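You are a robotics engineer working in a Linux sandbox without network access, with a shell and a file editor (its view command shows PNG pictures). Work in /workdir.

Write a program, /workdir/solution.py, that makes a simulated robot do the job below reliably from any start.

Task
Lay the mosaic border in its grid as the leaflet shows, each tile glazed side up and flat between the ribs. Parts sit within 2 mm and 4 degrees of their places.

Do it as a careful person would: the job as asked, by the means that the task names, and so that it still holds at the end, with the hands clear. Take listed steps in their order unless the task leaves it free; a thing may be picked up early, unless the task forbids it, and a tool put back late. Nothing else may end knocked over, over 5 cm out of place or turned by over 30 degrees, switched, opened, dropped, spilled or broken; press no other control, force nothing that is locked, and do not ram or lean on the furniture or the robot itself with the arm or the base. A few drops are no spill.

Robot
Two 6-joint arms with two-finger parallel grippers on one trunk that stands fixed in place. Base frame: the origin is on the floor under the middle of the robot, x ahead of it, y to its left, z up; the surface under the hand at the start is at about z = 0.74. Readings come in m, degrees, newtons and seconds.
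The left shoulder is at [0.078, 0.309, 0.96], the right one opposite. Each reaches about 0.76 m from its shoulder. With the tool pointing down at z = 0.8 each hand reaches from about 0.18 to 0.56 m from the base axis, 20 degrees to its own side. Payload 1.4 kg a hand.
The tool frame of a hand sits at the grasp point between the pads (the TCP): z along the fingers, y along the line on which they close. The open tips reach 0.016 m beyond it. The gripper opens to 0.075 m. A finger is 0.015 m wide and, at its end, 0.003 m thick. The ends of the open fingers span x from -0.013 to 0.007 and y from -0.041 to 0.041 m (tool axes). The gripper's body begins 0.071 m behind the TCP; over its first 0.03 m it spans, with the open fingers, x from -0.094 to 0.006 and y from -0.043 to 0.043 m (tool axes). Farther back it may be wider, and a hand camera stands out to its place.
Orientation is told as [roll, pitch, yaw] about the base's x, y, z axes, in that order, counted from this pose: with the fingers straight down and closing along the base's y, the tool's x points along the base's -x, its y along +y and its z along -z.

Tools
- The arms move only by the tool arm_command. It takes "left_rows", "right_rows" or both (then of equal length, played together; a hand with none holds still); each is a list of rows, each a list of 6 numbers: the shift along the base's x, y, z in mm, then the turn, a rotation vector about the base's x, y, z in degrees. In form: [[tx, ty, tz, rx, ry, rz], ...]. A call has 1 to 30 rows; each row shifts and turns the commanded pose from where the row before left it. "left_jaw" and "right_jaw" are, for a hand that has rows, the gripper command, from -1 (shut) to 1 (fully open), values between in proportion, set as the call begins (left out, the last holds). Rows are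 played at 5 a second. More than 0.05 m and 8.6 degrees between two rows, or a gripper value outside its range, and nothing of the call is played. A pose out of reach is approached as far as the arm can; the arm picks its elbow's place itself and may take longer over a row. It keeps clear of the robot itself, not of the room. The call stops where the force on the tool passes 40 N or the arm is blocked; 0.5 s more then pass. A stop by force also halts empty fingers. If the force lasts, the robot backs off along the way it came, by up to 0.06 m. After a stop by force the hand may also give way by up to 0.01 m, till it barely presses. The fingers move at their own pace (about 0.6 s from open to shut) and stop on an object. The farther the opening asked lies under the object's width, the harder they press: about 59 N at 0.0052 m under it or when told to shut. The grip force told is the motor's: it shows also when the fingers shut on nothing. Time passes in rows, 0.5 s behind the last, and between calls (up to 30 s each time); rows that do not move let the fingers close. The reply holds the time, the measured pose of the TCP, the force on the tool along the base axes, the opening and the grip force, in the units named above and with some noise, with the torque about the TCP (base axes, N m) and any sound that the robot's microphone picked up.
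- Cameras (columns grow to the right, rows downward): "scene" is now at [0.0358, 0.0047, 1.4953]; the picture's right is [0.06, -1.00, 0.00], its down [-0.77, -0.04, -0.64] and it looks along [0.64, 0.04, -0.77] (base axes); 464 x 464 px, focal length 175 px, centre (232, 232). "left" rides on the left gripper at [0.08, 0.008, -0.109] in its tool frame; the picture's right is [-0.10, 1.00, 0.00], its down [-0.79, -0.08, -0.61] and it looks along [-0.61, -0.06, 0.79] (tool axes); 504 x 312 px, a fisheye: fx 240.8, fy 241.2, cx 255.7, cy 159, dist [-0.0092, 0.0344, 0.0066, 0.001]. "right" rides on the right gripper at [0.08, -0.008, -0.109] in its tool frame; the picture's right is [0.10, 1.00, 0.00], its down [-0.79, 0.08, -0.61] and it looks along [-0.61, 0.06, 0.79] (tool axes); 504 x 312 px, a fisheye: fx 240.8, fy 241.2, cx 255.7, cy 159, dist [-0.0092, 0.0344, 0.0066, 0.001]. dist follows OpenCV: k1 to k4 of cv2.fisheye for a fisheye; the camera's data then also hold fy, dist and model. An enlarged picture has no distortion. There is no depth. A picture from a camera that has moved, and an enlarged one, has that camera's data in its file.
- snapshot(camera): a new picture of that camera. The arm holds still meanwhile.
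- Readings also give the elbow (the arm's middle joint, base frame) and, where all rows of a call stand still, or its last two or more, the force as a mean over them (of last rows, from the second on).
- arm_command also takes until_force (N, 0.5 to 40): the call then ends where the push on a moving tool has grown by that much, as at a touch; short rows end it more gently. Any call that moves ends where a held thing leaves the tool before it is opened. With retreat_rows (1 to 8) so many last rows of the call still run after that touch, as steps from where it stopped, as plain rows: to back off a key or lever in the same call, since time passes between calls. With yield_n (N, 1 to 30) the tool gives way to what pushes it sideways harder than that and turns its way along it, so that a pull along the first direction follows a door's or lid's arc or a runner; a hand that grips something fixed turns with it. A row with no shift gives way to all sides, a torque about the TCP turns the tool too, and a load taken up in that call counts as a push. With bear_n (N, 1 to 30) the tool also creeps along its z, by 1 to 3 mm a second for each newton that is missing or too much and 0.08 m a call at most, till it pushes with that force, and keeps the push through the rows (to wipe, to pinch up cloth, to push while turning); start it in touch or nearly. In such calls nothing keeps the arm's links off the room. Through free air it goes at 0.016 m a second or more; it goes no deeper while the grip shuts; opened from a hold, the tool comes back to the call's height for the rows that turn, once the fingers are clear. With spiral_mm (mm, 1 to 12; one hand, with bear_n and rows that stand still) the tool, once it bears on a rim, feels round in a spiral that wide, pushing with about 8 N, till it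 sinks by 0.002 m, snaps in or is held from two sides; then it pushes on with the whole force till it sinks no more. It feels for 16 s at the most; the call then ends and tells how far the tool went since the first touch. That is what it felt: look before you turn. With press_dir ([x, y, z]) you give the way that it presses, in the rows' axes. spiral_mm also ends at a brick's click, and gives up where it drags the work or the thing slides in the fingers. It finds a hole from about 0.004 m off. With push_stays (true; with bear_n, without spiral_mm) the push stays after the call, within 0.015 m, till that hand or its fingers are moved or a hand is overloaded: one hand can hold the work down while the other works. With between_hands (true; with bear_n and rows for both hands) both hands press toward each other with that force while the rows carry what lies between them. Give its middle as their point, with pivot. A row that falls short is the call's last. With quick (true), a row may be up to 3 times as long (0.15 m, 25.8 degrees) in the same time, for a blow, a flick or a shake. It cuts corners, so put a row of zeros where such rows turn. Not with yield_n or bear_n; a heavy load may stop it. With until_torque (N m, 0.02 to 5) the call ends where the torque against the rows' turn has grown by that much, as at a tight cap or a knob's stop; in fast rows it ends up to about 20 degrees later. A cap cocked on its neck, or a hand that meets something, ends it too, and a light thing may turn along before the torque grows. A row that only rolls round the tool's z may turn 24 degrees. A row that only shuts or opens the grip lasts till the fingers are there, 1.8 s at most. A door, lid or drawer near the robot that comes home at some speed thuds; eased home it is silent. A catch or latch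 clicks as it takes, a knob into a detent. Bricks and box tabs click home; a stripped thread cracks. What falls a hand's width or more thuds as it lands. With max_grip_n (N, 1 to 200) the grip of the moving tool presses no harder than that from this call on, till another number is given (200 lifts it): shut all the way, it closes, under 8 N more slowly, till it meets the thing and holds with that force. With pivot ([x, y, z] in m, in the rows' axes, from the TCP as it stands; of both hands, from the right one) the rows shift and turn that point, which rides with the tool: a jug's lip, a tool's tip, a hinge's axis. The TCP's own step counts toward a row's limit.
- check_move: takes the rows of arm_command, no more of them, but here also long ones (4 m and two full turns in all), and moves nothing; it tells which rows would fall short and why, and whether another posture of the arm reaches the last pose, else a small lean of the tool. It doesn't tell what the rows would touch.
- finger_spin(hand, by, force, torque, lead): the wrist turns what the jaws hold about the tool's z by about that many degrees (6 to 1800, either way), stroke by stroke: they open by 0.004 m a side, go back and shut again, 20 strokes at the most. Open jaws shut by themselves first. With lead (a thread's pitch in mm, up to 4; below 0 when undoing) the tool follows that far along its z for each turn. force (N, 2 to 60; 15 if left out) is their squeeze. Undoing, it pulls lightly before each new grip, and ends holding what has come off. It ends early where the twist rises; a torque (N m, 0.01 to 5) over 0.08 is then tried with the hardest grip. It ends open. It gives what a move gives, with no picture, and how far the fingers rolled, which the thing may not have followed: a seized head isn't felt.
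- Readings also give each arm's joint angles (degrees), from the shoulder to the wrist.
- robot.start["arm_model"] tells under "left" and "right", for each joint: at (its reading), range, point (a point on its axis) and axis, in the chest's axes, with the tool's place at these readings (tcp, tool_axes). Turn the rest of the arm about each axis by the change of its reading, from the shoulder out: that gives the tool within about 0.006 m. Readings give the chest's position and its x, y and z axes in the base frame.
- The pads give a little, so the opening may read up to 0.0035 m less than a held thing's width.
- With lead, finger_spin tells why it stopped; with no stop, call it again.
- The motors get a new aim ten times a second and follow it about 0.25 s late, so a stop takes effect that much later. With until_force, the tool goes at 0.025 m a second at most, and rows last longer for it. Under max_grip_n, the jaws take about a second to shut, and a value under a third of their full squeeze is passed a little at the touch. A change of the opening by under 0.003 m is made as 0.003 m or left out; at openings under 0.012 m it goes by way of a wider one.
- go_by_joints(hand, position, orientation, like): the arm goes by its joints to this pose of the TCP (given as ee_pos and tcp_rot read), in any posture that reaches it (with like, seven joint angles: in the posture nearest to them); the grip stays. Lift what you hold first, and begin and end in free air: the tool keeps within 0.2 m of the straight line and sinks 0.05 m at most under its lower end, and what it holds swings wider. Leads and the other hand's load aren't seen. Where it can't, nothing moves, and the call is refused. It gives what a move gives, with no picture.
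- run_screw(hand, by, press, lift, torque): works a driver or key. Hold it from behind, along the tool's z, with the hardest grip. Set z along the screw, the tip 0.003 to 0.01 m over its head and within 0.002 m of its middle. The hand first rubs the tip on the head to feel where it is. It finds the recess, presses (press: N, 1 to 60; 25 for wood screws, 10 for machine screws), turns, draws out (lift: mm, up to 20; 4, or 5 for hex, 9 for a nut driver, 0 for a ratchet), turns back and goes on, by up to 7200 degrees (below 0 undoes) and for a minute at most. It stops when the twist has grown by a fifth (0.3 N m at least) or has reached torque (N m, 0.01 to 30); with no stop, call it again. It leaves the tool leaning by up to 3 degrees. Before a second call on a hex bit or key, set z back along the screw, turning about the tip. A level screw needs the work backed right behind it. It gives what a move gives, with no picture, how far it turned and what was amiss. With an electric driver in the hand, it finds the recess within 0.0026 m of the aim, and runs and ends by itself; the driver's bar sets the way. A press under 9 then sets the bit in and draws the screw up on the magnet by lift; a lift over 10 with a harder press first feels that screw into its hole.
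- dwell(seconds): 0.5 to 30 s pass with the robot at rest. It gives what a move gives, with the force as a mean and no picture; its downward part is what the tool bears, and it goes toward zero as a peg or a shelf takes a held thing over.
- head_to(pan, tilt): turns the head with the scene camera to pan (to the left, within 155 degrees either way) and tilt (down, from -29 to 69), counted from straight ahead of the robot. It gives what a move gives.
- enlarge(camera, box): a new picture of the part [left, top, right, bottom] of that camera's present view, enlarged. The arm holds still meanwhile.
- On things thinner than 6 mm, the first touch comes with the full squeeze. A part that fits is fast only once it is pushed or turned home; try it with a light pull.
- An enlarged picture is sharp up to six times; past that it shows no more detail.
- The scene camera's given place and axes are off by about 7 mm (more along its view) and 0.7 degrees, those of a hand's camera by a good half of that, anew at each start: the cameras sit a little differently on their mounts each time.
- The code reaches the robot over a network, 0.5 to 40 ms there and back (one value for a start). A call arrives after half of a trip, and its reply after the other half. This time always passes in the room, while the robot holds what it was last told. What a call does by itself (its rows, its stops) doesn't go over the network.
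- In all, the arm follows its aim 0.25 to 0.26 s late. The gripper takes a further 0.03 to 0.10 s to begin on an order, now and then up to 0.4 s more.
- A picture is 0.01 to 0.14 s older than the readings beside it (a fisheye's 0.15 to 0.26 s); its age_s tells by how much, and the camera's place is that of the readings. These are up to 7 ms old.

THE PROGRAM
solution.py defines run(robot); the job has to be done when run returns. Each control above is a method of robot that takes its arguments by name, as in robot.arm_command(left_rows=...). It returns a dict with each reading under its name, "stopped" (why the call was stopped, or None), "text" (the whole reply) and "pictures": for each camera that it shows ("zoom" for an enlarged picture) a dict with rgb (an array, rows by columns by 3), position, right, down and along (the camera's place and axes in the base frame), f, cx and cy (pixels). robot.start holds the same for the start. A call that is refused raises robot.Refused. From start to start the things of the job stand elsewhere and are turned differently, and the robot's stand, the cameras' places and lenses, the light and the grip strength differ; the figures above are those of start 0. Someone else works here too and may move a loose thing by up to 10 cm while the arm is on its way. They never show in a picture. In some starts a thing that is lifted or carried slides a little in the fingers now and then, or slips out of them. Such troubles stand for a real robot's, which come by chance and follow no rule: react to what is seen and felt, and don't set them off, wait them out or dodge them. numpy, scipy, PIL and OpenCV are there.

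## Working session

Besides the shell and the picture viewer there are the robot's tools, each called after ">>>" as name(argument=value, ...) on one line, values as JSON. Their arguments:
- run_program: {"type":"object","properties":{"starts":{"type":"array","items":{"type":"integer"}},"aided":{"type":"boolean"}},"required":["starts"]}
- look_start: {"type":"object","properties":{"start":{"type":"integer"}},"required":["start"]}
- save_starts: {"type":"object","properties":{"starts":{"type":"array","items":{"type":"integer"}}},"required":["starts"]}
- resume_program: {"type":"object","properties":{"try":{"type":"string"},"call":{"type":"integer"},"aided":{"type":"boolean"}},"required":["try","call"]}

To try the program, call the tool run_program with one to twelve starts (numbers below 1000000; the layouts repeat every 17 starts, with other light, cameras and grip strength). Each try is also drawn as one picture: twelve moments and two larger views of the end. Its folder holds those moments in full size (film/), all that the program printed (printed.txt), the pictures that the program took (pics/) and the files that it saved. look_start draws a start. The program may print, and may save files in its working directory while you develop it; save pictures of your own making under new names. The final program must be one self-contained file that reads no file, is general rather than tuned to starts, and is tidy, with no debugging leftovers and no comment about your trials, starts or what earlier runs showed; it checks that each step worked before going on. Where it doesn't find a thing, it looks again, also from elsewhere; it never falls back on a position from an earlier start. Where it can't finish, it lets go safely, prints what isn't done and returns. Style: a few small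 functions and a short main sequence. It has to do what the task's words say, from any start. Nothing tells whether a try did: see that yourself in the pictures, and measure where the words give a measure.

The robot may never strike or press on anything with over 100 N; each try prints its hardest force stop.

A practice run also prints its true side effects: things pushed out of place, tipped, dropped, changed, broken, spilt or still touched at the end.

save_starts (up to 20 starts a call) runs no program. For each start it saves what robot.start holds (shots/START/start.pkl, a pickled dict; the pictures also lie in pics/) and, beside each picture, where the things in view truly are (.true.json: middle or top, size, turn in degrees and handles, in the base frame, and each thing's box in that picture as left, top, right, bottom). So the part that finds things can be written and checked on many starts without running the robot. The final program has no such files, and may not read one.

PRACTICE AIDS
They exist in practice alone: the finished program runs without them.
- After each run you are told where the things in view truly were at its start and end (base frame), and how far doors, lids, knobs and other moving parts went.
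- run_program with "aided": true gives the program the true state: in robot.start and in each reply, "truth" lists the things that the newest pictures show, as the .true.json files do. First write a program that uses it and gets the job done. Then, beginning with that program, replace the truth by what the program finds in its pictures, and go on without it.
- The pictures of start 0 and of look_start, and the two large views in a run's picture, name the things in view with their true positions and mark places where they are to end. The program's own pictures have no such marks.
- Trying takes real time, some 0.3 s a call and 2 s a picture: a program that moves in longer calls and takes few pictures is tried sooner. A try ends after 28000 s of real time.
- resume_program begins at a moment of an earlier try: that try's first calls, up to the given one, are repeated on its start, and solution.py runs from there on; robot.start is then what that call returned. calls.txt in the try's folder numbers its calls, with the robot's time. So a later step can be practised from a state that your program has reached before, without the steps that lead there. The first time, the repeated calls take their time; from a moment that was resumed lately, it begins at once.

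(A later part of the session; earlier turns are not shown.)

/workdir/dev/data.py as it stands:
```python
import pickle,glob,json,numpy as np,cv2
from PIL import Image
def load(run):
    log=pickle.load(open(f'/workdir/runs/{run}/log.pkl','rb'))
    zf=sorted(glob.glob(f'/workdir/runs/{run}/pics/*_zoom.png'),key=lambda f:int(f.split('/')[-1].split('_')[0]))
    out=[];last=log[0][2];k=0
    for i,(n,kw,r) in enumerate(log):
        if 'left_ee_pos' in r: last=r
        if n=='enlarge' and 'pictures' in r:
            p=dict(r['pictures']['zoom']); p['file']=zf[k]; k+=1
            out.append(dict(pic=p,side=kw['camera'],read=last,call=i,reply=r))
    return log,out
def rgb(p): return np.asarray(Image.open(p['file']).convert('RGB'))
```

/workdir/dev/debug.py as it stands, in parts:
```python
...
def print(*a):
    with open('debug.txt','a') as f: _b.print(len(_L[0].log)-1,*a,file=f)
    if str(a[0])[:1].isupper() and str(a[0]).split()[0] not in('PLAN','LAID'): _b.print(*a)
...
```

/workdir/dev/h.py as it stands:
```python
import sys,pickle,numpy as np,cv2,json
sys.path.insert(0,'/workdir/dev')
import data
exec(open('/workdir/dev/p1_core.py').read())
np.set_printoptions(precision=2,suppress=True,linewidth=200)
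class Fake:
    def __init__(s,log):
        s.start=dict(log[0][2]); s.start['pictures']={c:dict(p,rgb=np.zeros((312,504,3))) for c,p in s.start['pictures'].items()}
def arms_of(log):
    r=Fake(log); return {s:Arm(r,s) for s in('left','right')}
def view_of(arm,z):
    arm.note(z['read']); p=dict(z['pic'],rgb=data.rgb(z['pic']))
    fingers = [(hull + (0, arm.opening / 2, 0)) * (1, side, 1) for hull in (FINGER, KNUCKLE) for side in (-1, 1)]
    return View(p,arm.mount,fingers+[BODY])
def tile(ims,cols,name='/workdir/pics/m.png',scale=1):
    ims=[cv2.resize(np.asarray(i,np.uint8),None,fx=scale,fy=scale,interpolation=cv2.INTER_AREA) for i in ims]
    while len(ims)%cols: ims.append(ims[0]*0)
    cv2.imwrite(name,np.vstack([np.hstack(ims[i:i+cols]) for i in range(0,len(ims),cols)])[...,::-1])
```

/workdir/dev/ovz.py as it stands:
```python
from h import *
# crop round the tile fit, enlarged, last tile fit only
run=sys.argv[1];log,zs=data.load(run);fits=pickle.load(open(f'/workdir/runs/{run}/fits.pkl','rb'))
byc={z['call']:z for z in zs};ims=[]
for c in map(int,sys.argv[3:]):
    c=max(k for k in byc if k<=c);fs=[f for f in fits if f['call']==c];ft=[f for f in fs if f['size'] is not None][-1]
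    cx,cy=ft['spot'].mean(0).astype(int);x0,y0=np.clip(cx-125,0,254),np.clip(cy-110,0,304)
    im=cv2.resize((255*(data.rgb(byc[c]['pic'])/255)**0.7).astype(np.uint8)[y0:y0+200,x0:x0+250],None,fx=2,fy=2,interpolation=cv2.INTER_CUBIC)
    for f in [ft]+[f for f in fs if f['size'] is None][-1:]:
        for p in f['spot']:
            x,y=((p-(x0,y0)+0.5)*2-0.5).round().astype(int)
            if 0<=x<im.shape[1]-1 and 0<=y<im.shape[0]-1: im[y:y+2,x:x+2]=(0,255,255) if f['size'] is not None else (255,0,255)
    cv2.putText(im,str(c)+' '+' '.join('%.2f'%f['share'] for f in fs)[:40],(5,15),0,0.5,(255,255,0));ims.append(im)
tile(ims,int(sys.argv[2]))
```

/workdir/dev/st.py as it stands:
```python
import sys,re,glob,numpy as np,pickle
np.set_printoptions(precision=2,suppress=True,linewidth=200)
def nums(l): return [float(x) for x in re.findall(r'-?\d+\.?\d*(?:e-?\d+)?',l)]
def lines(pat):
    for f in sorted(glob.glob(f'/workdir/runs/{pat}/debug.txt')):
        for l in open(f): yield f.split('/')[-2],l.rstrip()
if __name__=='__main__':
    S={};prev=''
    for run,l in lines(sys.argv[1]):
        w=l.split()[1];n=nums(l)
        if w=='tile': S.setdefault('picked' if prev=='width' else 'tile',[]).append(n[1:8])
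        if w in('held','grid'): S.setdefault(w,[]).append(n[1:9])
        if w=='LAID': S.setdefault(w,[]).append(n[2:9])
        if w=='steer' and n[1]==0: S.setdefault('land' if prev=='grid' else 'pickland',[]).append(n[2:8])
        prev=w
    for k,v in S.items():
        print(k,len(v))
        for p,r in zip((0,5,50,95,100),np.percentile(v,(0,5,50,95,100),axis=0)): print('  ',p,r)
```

```bash
cd /workdir/runs; awk '$1>=335 && $1<=368' 017_start6/debug.txt | cut -c1-150; echo ...; awk '$1>=404 && $1<=483' 017_start6/debug.txt | cut -c1-150 | head -75
```

```text
337    tile [ 3.19  0.52 -1.22  0.    0.11 -0.16] 0.68 tips 25.5 red
337    steer 20 [-1.4   3.89 -2.52 -0.26 -0.47  0.11]
339    tile [ 1.28  0.13 -0.34  0.02 -0.05 -0.07] 0.57 tips 2.3 red
339    steer 0 [-0.07  1.62  0.69  0.09  0.39 -0.38]
340    touch 0.6999999999999318
341    touch 2.7935100576941068
342    touch 4.8924546195136145
343    width 21.4 height -14.8
344    tile [-2.28 -0.08  0.    0.   -0.   -0.06] 0.49 tips -0.0 black
347    held [-0.82  0.14  0.47  0.01 -0.6  -0.01] 0.82 0.92
347    grid [ 0.4  -2.2  -0.83 -0.09 -0.02 -0.07] 0.76
347    steer 10 [-0.2   2.89 -1.28  0.35 -0.01  0.04]
349    held [-0.87  0.16  0.45  0.08 -0.53  0.14] 0.79 0.93
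349    grid [ 0.22 -2.09 -0.8  -0.13 -0.04 -0.01] 0.73
349    steer 0 [ 0.14  0.06 -0.96 -0.35 -0.22  0.27]
351    held [-0.83  0.15  0.5   0.11 -0.62  0.15] 0.73 0.94
351    grid [ 0.84 -2.72 -0.83 -0.13 -0.   -0.06] 0.71
351    steer 0 [-0.07  0.05  1.14  0.29  0.06 -0.31]
353    held [-0.74  0.03  0.57  0.21 -0.65 -0.12] 0.73 0.95
353    grid [ 0.06 -2.24 -0.69 -0.18  0.07 -0.1 ] 0.7
353    steer 0 [ 0.18  0.9   0.13 -0.03 -0.12  0.02]
355    held [-0.7   0.25  0.61  0.15 -0.7   0.26] 0.82 0.93
355    grid [-0.7  -2.06  0.03  0.13  0.14  0.2 ] 0.79
355    steer 0 [ 1.16 -0.79 -0.48 -0.16  0.01 -0.33]
357    held [-0.9   0.05  0.43  0.25 -0.58 -0.06] 0.7 0.95
357    grid [ 0.08 -2.62 -0.91 -0.23  0.11 -0.13] 0.64
357    steer 0 [ 0.03  1.05  2.84  0.31 -0.05  0.24]
359    held [-0.95  0.11  0.38  0.18 -0.48  0.1 ] 0.65 0.94
359    grid [ 0.2  -2.12 -1.   -0.21  0.1  -0.09] 0.65
359    steer 0 [-0.78  0.21 -0.56  0.28  0.06  0.19]
362    grid [-0.36 -1.67 -2.88 -0.19  0.05 -0.08] 0.63
362 LAID 10 [ 1.07 -0.09  3.33  0.29 -4.35 -0.82] 0.43 ('truth', [0.44, 0.068, 0.766], 90.0, 6)
362 PLAN 11 ('square', 'yellow') direct right [ 525.39 -199.42  747.96    0.24   -5.      5.58]
366    tile [ 1.17  3.01 -1.49 -0.04  0.11  0.16] 0.61 tips 26.6 yellow
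366    steer 20 [ 0.31  4.01 -3.6   0.01  0.17  0.21]
368    tile [-0.04 -0.27 -1.18 -0.1   0.17 -0.07] 0.74 tips 2.2 yellow
368    steer 0 [-0.46 -0.69  0.84  0.06 -0.06 -0.16]
...
404    touch 5.100000000000023
404    table 27.2
405 PLAN 12 ('narrow', 'black') direct left [326.39   0.58 786.18  -0.01  -5.    -0.31]
409    tile [-12.65   4.15  -2.07  -0.    -0.01  -0.13] 0.4 tips 68.2 black
409    steer 20 [-10.01   3.6  -45.18   0.5   -0.18   0.21]
411    tile [-6.02 -3.42 -0.97 -0.01 -0.01  0.02] 0.41 tips 24.0 black
411    steer 20 [-6.29 -3.31 -1.03  0.05 -0.06  0.  ]
413    tile [-2.22 -1.4  -0.23 -0.   -0.02 -0.04] 0.43 tips 21.2 black
413    steer 20 [-2.27 -1.01  1.81 -0.22  0.16 -0.15]
415    tile [-2.87 -0.18 -0.89 -0.01 -0.01 -0.03] 0.35 tips 3.7 black
415    steer 0 [-2.88 -0.39 -0.75 -0.02 -0.02 -0.06]
417    tile [-0.84 -0.2  -0.   -0.01  0.01  0.03] 0.39 tips 2.1 black
417    steer 0 [-1.85  0.26  0.9   0.09 -0.19 -0.03]
418    touch -0.10108645525326665
419    touch -0.2999999999999545
420    touch 0.19891354474668788
421    touch -1.2010864552532894
422    touch 0.39891354474673335
423    touch 0.2989135447467106
424    touch 0.19891354474668788
425    touch 0.4999999999998863
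426    touch 0.2999999999999545
426 TROUBLE 12 the left hand felt nothing under it (427, array([302.75,  -0.33, 758.5 ,  -0.12,  -4.82,  -0.42]))
431    scan narrow black [331.37   5.68 753.41   0.12] 0.44 0.7
431 PLAN 12 ('narrow', 'black') direct left [325.22   5.67 748.41   0.01  -5.     0.12]
436    tile [-0.46 -5.91 -3.52  0.03  0.01 -0.6 ] 0.64 tips 71.0 red
436    steer 20 [  1.69  -6.57 -48.04   0.66  -0.25  -0.22]
438    tile [-0.27 -0.66 -5.26  0.03  0.04  0.06] 0.77 tips 25.7 red
438    steer 20 [-1.07 -0.66 -2.72  0.02  0.05  0.09]
440    tile [-0.32 -0.12 -5.75 -0.01  0.14 -0.1 ] 0.68 tips 2.4 red
440    steer 0 [ 0.24 -0.41  0.62 -0.02  0.08 -0.12]
441    touch 2.1000000000000227
442    touch 4.02606588049548
443    width 21.4 height -18.7
444    tile [ 0.34 -0.05  0.   -0.   -0.    0.01] 0.61 tips -0.0 brown
447    held [-0.04 -0.12  0.26  0.2   0.   -0.33] 0.85 0.14
447    grid [2.03 3.46 0.03 0.22 0.08 0.26] 0.75
447    steer 10 [ -0.73  -4.51 -45.09   0.25  -0.36   0.32]
449    held [ 0.2  -0.02 -0.17 -0.11 -0.55 -0.02] 0.83 0.11
449    grid [2.61 3.73 0.35 0.09 0.15 0.12] 0.68
449    steer 10 [-0.25 -0.64 -1.15  0.15 -0.02 -0.23]
451    held [ 0.52 -0.16 -0.53  0.15 -0.63 -0.05] 0.89 0.12
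451    grid [2.79 3.52 0.1  0.16 0.14 0.11] 0.74
451    steer 0 [-1.04  0.2   1.05  0.08  0.08  0.18]
453    held [ 0.2  -0.13 -0.05  0.12 -0.14 -0.19] 0.79 0.14
453    grid [2.84 4.09 0.54 0.13 0.18 0.11] 0.67
453    steer 0 [ 0.49 -0.45 -0.36 -0.2   0.    0.05]
456    grid [ 1.56  2.87 -1.12  0.25  0.07  0.08] 0.73
456 LAID 12 [ 0.17 -0.35  1.41 -0.46 -1.53  0.55] 0.61 ('truth', [0.438, -0.008, 0.764], -90.0, 0)
456 PLAN 13 ('square', 'red') direct left [571.15 337.9  747.24   0.05 -10.     0.59]
460    tile [ 4.95 -2.13 -1.54  0.04  0.12 -0.04] 0.78 tips 65.7 red
460    steer 20 [  8.01  -2.51 -42.72   0.81  -0.44   0.5 ]
462    tile [-0.78 -0.86 -2.35 -0.01  0.19  0.23] 0.74 tips 23.8 red
462    steer 20 [-1.43 -0.61 -0.81 -0.25  0.1   0.09]
464    tile [-1.02 -0.42 -3.57  0.02  0.31 -0.15] 0.55 tips 7.9 red
464    steer 0 [-3.04 -1.65 -4.84 -0.22  0.41  0.03]
466    tile [-0.58 -0.35 -2.87 -0.01  0.3  -0.25] 0.64 tips 1.0 red
466    steer 0 [ 0.07  0.24  2.04  0.25  0.06 -0.43]
468    tile [ 0.04  0.24 -3.3   0.    0.39 -0.04] 0.66 tips 3.3 red
468    steer 0 [-0.86  0.82 -0.33  0.06  0.22 -0.31]
469    touch 1.6056053488449606
470    touch 3.6168547704763796
471    width 47.0 height -17.0
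472    tile [ 0.66 -0.25 -0.    0.    0.   -0.03] 0.57 tips -0.0 red
475    held [-0.41  0.07  0.5   0.05  0.67 -0.45] 0.63 0.19
475    grid [ 0.  0. -0.  0. -0. -0.] 0.0
475 TROUBLE 13 the grid is not where it was (476, array([566.24, 336.85, 821.48,   0.11,  -7.76,   0.68]))
478    touch 3.9597285236275184
478    table 38.2
479 PLAN 13 ('square', 'red') direct left [567.18 339.96 797.16   0.06 -15.     0.44]
482 TROUBLE 13 the left arm stopped: stopped in row 5 (left hand): the force on the tool passed its limit at 40 N (the readings are from after the sto
482 TROUBLE 13 a pose is out of the left arm's reach (483, array([550.39, 346.99, 772.62,  -1.36,  -3.1 ,   0.77]))
482 TROUBLE 13 a pose is out of the left arm's reach (483, array([550.39, 346.99, 772.62,  -1.36,  -3.1 ,   0.77]))
482 TROUBLE 13 a pose is out of the left arm's reach (483, array([550.39, 346.99, 772.62,  -1.36,  -3.1 ,   0.77]))
482 TROUBLE 13 a pose is out of the left arm's reach (483, array([550.39, 346.99, 772.62,  -1.36,  -3.1 ,   0.77]))
```

```bash
cd /workdir/dev && cat > cl.py <<'E'
from h import *
# python3 cl.py RUN from to : the arm commands with readings
log=pickle.load(open(f'/workdir/runs/{sys.argv[1]}/log.pkl','rb'))
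for i in range(int(sys.argv[2]),int(sys.argv[3])+1):
    n,k,r=log[i]
    if n!='arm_command': print(i,n);continue
    s=list(k)[0].split('_')[0];rows=np.array(k[s+'_rows'])
    print(i,s[0],len(rows),'sum',rows.sum(0).round(1),'jaw',round(k.get(s+'_jaw',9),2),'pos',np.multiply(r[s+'_ee_pos'],1000),'rot',r[s+'_tcp_rot'],'F',r[s+'_wrist_force'],'w',r[s+'_gripper_width'],r['stopped'] or '')
E
python3 cl.py 017_start6 398 407; python3 - <<'E'
import pickle
log=pickle.load(open('/workdir/runs/017_start6/log.pkl','rb'))
for i in (401,402,403,474): print(i,log[i][2]['text'][:420].replace('\n',' | '))
E
cd /workdir/dev; python3 ovz.py 017_start6 3 337 339 344 347 359 362
```

```text
398 enlarge
399 l 6 sum [ 0.  0. -6.  0.  0.  0.] jaw 9 pos [582.2  15.5 776.7] rot [-4.6, -33.4, 9.9] F [-1.1, 0.8, 5.2] w 0.0358 
400 l 4 sum [ 0.  0. -3.  0.  0.  0.] jaw 9 pos [582.3  15.9 775.7] rot [-4.5, -33.3, 9.9] F [-4.1, 2.1, 6.7] w 0.0358 
401 l 4 sum [0. 0. 0. 0. 0. 0.] jaw -1.0 pos [583.3  14.9 776. ] rot [-4.5, -33.4, 9.8] F [-4.3, 2.9, 5.3] w 0.0213 
402 enlarge
403 l 15 sum [-268.2  -11.3    3.5   -0.8    0.9   -7.6] jaw 9 pos [313.3   5.5 812.4] rot [-5.0, -32.3, 2.5] F [0.6, -0.5, 0.0] w 0.0213 
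404 l 6 sum [ 0.  0. -6.  0.  0.  0.] jaw 9 pos [312.7   5.4 811.5] rot [-5.0, -32.3, 2.4] F [0.9, -0.2, 0.7] w 0.0213 
405 l 4 sum [0. 0. 0. 0. 0. 0.] jaw -0.11 pos [314.2   4.4 812.1] rot [-5.3, -32.3, 2.6] F [-1.4, 1.3, 0.4] w 0.0333 
406 l 9 sum [ 0.5  2.6 72.8  2.3 24.6 -1.6] jaw 9 pos [314.9   7.8 884.5] rot [-2.2, -8.3, 0.4] F [-0.7, 1.2, 0.1] w 0.0333 
407 l 4 sum [0. 0. 0. 0. 0. 0.] jaw -0.03 pos [314.7   7.2 885. ] rot [-2.4, -8.1, 0.2] F [-1.3, 0.8, -0.8] w 0.0363 
401 clock: 678.7 | left_ee_pos: [0.5833, 0.0149, 0.776] | left_tcp_rot: [-4.5, -33.4, 9.8] | left_wrist_force: [-4.3, 2.9, 5.3] | left_mean force: [-4.24, 2.24, 5.99] | left_ft_torque: [-0.02, 0.03, -0.03] | left_gripper_width: 0.0213 | left_grip_force: 49.7 | left_joint angles: [31.0, 67.5, 0.0, 49.6, 33.7, 107.4, 34.9] | left_elbow: [0.2861, 0.164, 1.061] | right_ee_pos: [0.2209, -0.41, 0.9174] | right_tcp_rot: [-1.9, -1.5, -5.6] | right_wris
402 2.38 times; it has an f, cx and cy of its own
403 clock: 681.9 | left_ee_pos: [0.3133, 0.0055, 0.8124] | left_tcp_rot: [-5.0, -32.3, 2.5] | left_wrist_force: [0.6, -0.5, 0.0] | left_ft_torque: [0.0, 0.04, -0.01] | left_gripper_width: 0.0213 | left_grip_force: 50.5 | left_joint angles: [54.5, 22.7, 0.0, 120.3, 13.6, 113.5, 50.6] | left_elbow: [0.131, 0.201, 1.2029] | left hand out of reach, approached as far as the arm can: row 12 (row 12: the arm would meet the robot's body; short by
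474 clock: 806.4 | left_ee_pos: [0.5826, 0.335, 0.8459] | left_tcp_rot: [0.6, -11.3, 0.8] | left_wrist_force: [0.7, -0.6, -0.6] | left_ft_torque: [0.0, 0.02, 0.0] | left_gripper_width: 0.047 | left_grip_force: 50.3 | left_joint angles: [-3.6, 75.2, 0.0, 14.2, 79.2, 90.0, -2.8] | left_elbow: [0.335, 0.3169, 1.0269] | left hand out of reach, approached as far as the arm can: row 3 (row 3: the arm can't take that pose from this posture; shor
```

View /workdir/pics/m.png

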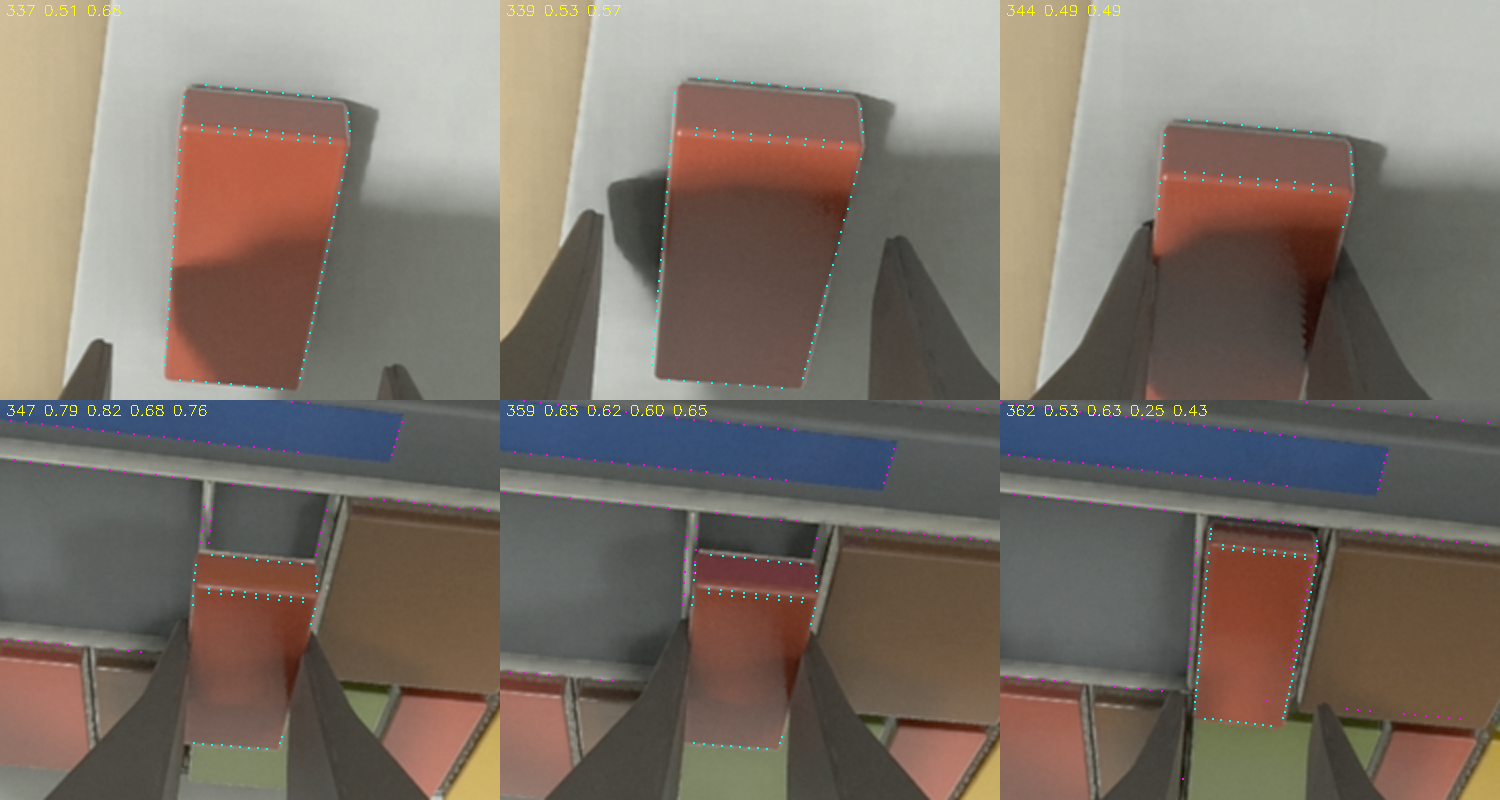

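```bash
cd /workdir/dev && python3 - <<'E'
import pickle,glob
for f in sorted(glob.glob('/workdir/runs/01[67]*/log.pkl')):
    log=pickle.load(open(f,'rb'));n=0
    for i,(nm,k,r) in enumerate(log):
        ls=[l for l in r.get('text','').split('\n') if nm=='arm_command' and not l.startswith(('clock','left_','right_','chest','head')) and 'truth' not in l[:30]]
        if ls and n<4: print(f.split('/')[-2],i,ls[0][:330],[x for x in r if not x.startswith(('left_','right_'))] if n==0 and 'start6' in f else '');n+=1
E
cd ../runs; for a in "017_start11 144 165" "017_start1 383 396" "017_start4 439 450" "017_start14 314 323"; do set -- $a; echo $1; awk -v a=$2 -v b=$3 '$1>=a && $1<=b' $1/debug.txt | grep -v touch| cut -c1-130; done
```

```text
016_start2 1 right joints allow a turn about the tool's z of: [150.0, -90.0] 
016_start2 2 left joints allow a turn about the tool's z of: [100.0, -150.0] 
016_start2 3 left joints allow a turn about the tool's z of: [100.0, -150.0] 
016_start2 5 left joints allow a turn about the tool's z of: [100.0, -150.0] 
016_start6 1 right joints allow a turn about the tool's z of: [150.0, -90.0] ['stopped', 'text', 'clock', "right joints allow a turn about the tool's z of", 'chest position', 'chest axes', 'head pan, tilt', 'truth', 'pictures']
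016_start6 2 left joints allow a turn about the tool's z of: [100.0, -150.0] 
016_start6 3 left joints allow a turn about the tool's z of: [100.0, -150.0] 
016_start6 5 left joints allow a turn about the tool's z of: [100.0, -150.0] 
017_start1 1 right joints allow a turn about the tool's z of: [150.0, -90.0] 
017_start1 2 left joints allow a turn about the tool's z of: [100.0, -150.0] 
017_start1 3 left joints allow a turn about the tool's z of: [100.0, -150.0] 
017_start1 5 left joints allow a turn about the tool's z of: [100.0, -150.0] 
017_start11 1 right joints allow a turn about the tool's z of: [150.0, -90.0] 
017_start11 2 left joints allow a turn about the tool's z of: [100.0, -150.0] 
017_start11 3 left joints allow a turn about the tool's z of: [100.0, -150.0] 
017_start11 5 left joints allow a turn about the tool's z of: [100.0, -150.0] 
017_start14 1 right joints allow a turn about the tool's z of: [150.0, -90.0] 
017_start14 2 left joints allow a turn about the tool's z of: [100.0, -150.0] 
017_start14 3 left joints allow a turn about the tool's z of: [100.0, -150.0] 
017_start14 5 left joints allow a turn about the tool's z of: [100.0, -150.0] 
017_start16 1 right joints allow a turn about the tool's z of: [150.0, -90.0] 
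017_start16 2 left joints allow a turn about the tool's z of: [100.0, -150.0] 
017_start16 3 left joints allow a turn about the tool's z of: [100.0, -150.0] 
017_start16 5 left joints allow a turn about the tool's z of: [100.0, -150.0] 
017_start4 1 right joints allow a turn about the tool's z of: [150.0, -90.0] 
017_start4 2 left joints allow a turn about the tool's z of: [100.0, -150.0] 
017_start4 3 left joints allow a turn about the tool's z of: [100.0, -150.0] 
017_start4 5 left joints allow a turn about the tool's z of: [100.0, -150.0] 
017_start6 1 right joints allow a turn about the tool's z of: [150.0, -90.0] ['stopped', 'text', 'clock', "right joints allow a turn about the tool's z of", 'chest position', 'chest axes', 'head pan, tilt', 'truth', 'pictures']
017_start6 2 left joints allow a turn about the tool's z of: [100.0, -150.0] 
017_start6 3 left joints allow a turn about the tool's z of: [100.0, -150.0] 
017_start6 5 left joints allow a turn about the tool's z of: [100.0, -150.0] 
017_start11
144    grid [ 0.61 -0.1   1.05 -0.16  0.15 -0.17] 0.69
144 LAID 3 [-0.94 -0.15  1.1  -0.35  0.16 -0.27] 0.71 ('truth', [0.488, 0.142, 0.764], -90.0, 0)
144 PLAN 4 ('square', 'red') direct left [580.76  33.56 747.75  -9.37 -23.81 -42.27]
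148    tile [ 9.77  1.35 -1.03  0.01  0.01 -3.85] 0.21 tips 27.8 black
148 TROUBLE 4 a tile is not where it was (149, array([583.45,  36.38, 774.53,  -9.54, -23.76, -42.53]))
148 PLAN 4 ('square', 'red') direct left [587.76 422.48 748.32  -0.42 -15.    -3.19]
152    tile [ 0.42  0.71 -0.33 -0.02  0.28 -0.04] 0.73 tips 25.0 red
152    steer 20 [-2.72 -1.35 -1.97  0.22  0.61  0.4 ]
154    tile [-0.92 -0.04 -0.65 -0.07  0.11 -0.28] 0.67 tips 4.7 red
154    steer 0 [-2.17  0.92 -1.69 -0.19  0.16 -0.45]
157    width 46.9 height -12.5
158    tile [ 0.65 -0.19 -0.    0.    0.   -0.3 ] 0.53 tips 0.0 red
161    held [-0.99  0.07 -3.36 -0.98  1.49 -0.31] 0.7 3.12
161 TROUBLE 4 the tile slid in the fingers (162, array([491.16,  95.24, 783.33,   0.22, -14.61,   0.27]))
017_start1
383    tile [-12.94  -2.26  -2.11   0.01  -0.01  -0.21] 0.41 tips 63.7 black
383    steer 20 [-11.81  -2.77 -40.66  -0.17  -0.22  -0.63]
385    tile [-6.09  3.79 -1.04 -0.   -0.03  0.1 ] 0.39 tips 21.8 black
385    steer 20 [-5.32  3.45  1.16  0.   -0.15  0.08]
387    tile [-1.44 -3.91 -0.22  0.01 -0.02 -0.16] 0.37 tips 22.0 black
387    steer 20 [-2.08 -4.84  1.04  0.11  0.26 -0.1 ]
389    tile [ 0.08 -1.45  1.75  0.01 -0.    0.29] 0.33 tips 1.1 yellow
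389    steer 0 [ 0.76 -1.99  1.89 -0.1  -0.02  0.5 ]
391    tile [-2.26 -0.61 -0.77  0.01 -0.01 -0.3 ] 0.32 tips 5.3 black
391 TROUBLE 12 a tile is not where it was (392, array([290.09,  -4.12, 785.25,   0.02,  -5.  ,   0.45]))
395    scan narrow black [314.54   0.53 753.73   0.92] 0.47 0.66
395 PLAN 12 ('narrow', 'black') direct right [308.39   0.43 748.73   0.04  -5.     0.92]
017_start4
439    grid [ 0.05 -0.09  0.56  0.27  0.05 -0.17] 0.71
439 LAID 12 [-1.34 -0.19  1.53  0.07 -0.58 -0.08] 0.78 ('truth', [0.44, 0.087, 0.764], -92.0, 0)
439 PLAN 13 ('square', 'red') by_way_of_table left [578.89  31.37 748.94   0.07 -35.     0.22]
443    tile [-5.57 -8.52 -2.62 -0.06  0.02  0.32] 0.72 tips 31.1 red
443    steer 20 [-12.52 -10.35  -8.06   0.1   -0.24   0.39]
445    tile [-4.72  3.12 -3.9   0.08  0.07 -2.62] 0.2 tips 22.6 black
445 TROUBLE 13 a tile is not where it was (446, array([573.1 ,  22.47, 767.65,   0.26, -34.75,   0.63]))
448    scan square red [554.12  86.79 753.78  -1.89] 0.65 0.93
448 PLAN 13 ('square', 'red') direct left [551.37  86.88 748.78  -0.41 -25.    -1.86]
017_start14
314    grid [ 0.41 -2.56  0.44 -0.18 -0.08 -0.12] 0.84
314 LAID 8 [-1.36  0.63  2.57 -0.22  0.17 -0.25] 0.71 ('truth', [0.437, 0.208, 0.764], 90.0, 0)
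314 PLAN 9 ('square', 'brown') direct left [572.36 183.19 748.58  -0.68 -19.99  -3.86]
318    tile [-1.88  6.93 -0.79 -0.11  0.02  2.67] 0.23 tips 25.0 black
318 TROUBLE 9 a tile is not where it was (319, array([572.29, 185.91, 772.85,  -0.66, -19.84,  -4.02]))
321    scan square brown [556.01 222.39 752.46  -5.65] 0.81 0.85
321 PLAN 9 ('square', 'brown') direct left [550.73 222.91 747.46  -0.49  -9.99  -5.64]
```

```bash
cd /workdir/dev && python3 - <<'E'
import pickle,glob
for f in sorted(glob.glob('/workdir/runs/01[67]*/log.pkl')):
    log=pickle.load(open(f,'rb'));n=0
    for i,(nm,k,r) in enumerate(log):
        ls=[l for l in r.get('text','').split('\n') if nm=='arm_command' and not l.startswith(('clock','left_','right_','chest','head')) and 'joints allow' not in l]
        if ls and n<3: print(f.split('/')[-2],i,' // '.join(ls)[:400],[x for x in r if not x.startswith(('left_','right_'))][3:-5] if n==0 and 'start6' in f else '');n+=1
E
python3 cl.py 017_start1 375 382;  python3 cl.py 017_start16 99 108; grep -h " table" ../runs/017*/debug.txt | awk '{printf "%s ",$3}'; python3 st.py '017_start1[14]' | grep -A5 -E "^(held|LAID|picked)"
```

```text
017_start1 377 right hand out of reach, approached as far as the arm can: row 13 (row 13: the arm would meet the robot's body; short by 0.013 m and 0.0 degrees) 
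017_start16 103 stopped in row 7 (left hand): the held thing left the tool; the commanded pose is now the measured one 
017_start6 403 left hand out of reach, approached as far as the arm can: row 12 (row 12: the arm would meet the robot's body; short by 0.015 m and 0.0 degrees) ['left hand out of reach, approached as far as the arm can', "left joints allow a turn about the tool's z of"]
017_start6 473 left hand out of reach, approached as far as the arm can: row 4 (row 4: the arm can't take that pose from this posture; short by 0.012 m and 0.0 degrees) 
017_start6 474 left hand out of reach, approached as far as the arm can: row 3 (row 3: the arm can't take that pose from this posture; short by 0.006 m and 0.0 degrees) 
375 r 4 sum [0. 0. 0. 0. 0. 0.] jaw -1.0 pos [581.4 -12.1 774.9] rot [6.1, -32.2, -0.2] F [-1.5, -0.2, 4.9] w 0.0212 
376 enlarge
377 r 16 sum [-272.7   10.5    1.    -0.     2.9   -1.6] jaw 9 pos [305.6  -2.  806.3] rot [6.2, -28.9, -1.7] F [-0.8, -2.3, -0.2] w 0.0212 
378 r 6 sum [ 0.  0. -6.  0.  0.  0.] jaw 9 pos [305.9  -2.9 804.3] rot [6.0, -28.8, -1.6] F [0.8, 0.6, -0.2] w 0.0212 
379 r 4 sum [0. 0. 0. 0. 0. 0.] jaw -0.11 pos [306.2  -2.7 804.4] rot [5.9, -28.9, -1.7] F [-0.8, -1.3, -0.1] w 0.0331 
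380 r 8 sum [ 5.6 -0.4 71.5 -0.1 24.2  1.7] jaw 9 pos [312.3  -2.3 876.9] rot [5.6, -5.2, -0.3] F [-1.1, -0.9, -0.1] w 0.0331 
381 r 4 sum [0. 0. 0. 0. 0. 0.] jaw -0.03 pos [311.7  -2.6 876.3] rot [5.6, -5.2, -0.3] F [0.2, 0.4, 0.6] w 0.0364 
382 r 10 sum [  0.    0.  -11.9   0.   -0.    0. ] jaw 9 pos [312.7  -3.6 864.9] rot [5.9, -4.9, 0.2] F [0.8, -0.1, -0.5] w 0.0364 
99 enlarge
100 l 6 sum [ 0.  0. -6.  0.  0.  0.] jaw 9 pos [493.7 327.  764.3] rot [-0.6, -2.5, 2.1] F [-1.9, 0.2, 3.4] w 0.0614 
101 l 4 sum [0. 0. 0. 0. 0. 0.] jaw -1.0 pos [494.  327.5 764.4] rot [-0.4, -2.2, 1.9] F [-3.0, 0.3, 2.1] w 0.047 
102 enlarge
103 l 13 sum [ -10.5 -247.8   50.2    1.3    0.4   -1.3] jaw 9 pos [490.5 215.3 813.6] rot [-0.1, -2.1, 1.2] F [-2.4, 0.4, 0.4] w 0.0 stopped in row 7 (left hand): the held thing left the tool; the commanded pose is now the measured one
104 l 13 sum [-219.1  197.4  104.1   -1.6    4.    -1.2] jaw 9 pos [274.2 412.2 919. ] rot [-1.5, 2.1, 0.3] F [0.0, -0.3, -1.0] w 0.0 
105 r 16 sum [ 313.1  178.2 -101.7    4.5  -24.7    1.8] jaw 9 pos [ 603.7 -273.9  819.7] rot [2.5, -32.0, 2.5] F [-1.4, -0.4, 0.6] w 0.075 
106 r 4 sum [0. 0. 0. 0. 0. 0.] jaw 0.65 pos [ 603.6 -273.7  819.4] rot [2.2, -32.0, 2.7] F [0.1, -0.3, 0.7] w 0.0621 
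107 r 12 sum [  0.   0. -12.  -0.   0.   0.] jaw 9 pos [ 601.1 -274.5  806.8] rot [2.3, -32.2, 2.6] F [1.1, 0.3, 0.2] w 0.0621 
108 enlarge
-19.4 21.7 -16.4 -20.1 -20.9 -20.2 -15.5 -17.4 -21.4 -21.8 -20.9 -21.1 -18.2 -19.1 27.2 38.2 picked 36
   0 [-2.74 -1.84  0.    0.    0.   -0.48  0.35]
   5 [-0.48 -0.67  0.    0.    0.   -0.4   0.44]
   50 [ 0.1  -0.03  0.    0.    0.    0.    0.56]
   95 [1.54 0.21 0.   0.   0.   0.39 0.71]
   100 [4.49 0.39 0.   0.01 0.   0.91 0.75]
held 184
   0 [-0.99 -0.83 -3.36 -0.98 -1.05 -0.79  0.53  0.13]
   5 [-0.37 -0.46 -0.45 -0.39 -0.52 -0.52  0.61  0.18]
   50 [ 0.11 -0.08  0.    0.04  0.29 -0.04  0.7   0.28]
   95 [0.55 0.37 0.72 0.66 0.85 0.58 0.79 0.45]
   100 [0.87 1.08 1.17 1.03 1.49 0.83 0.88 3.12]
--
LAID 30
   0 [-1.37 -0.42  0.2  -0.73 -1.06 -0.57  0.48]
   5 [-1.27 -0.38  0.34 -0.69 -0.9  -0.41  0.5 ]
   50 [-0.55  0.13  1.02 -0.21 -0.18 -0.08  0.78]
   95 [0.06 0.48 2.08 0.47 0.49 0.33 0.92]
   100 [0.19 0.63 2.57 0.62 1.02 0.36 0.94]
```

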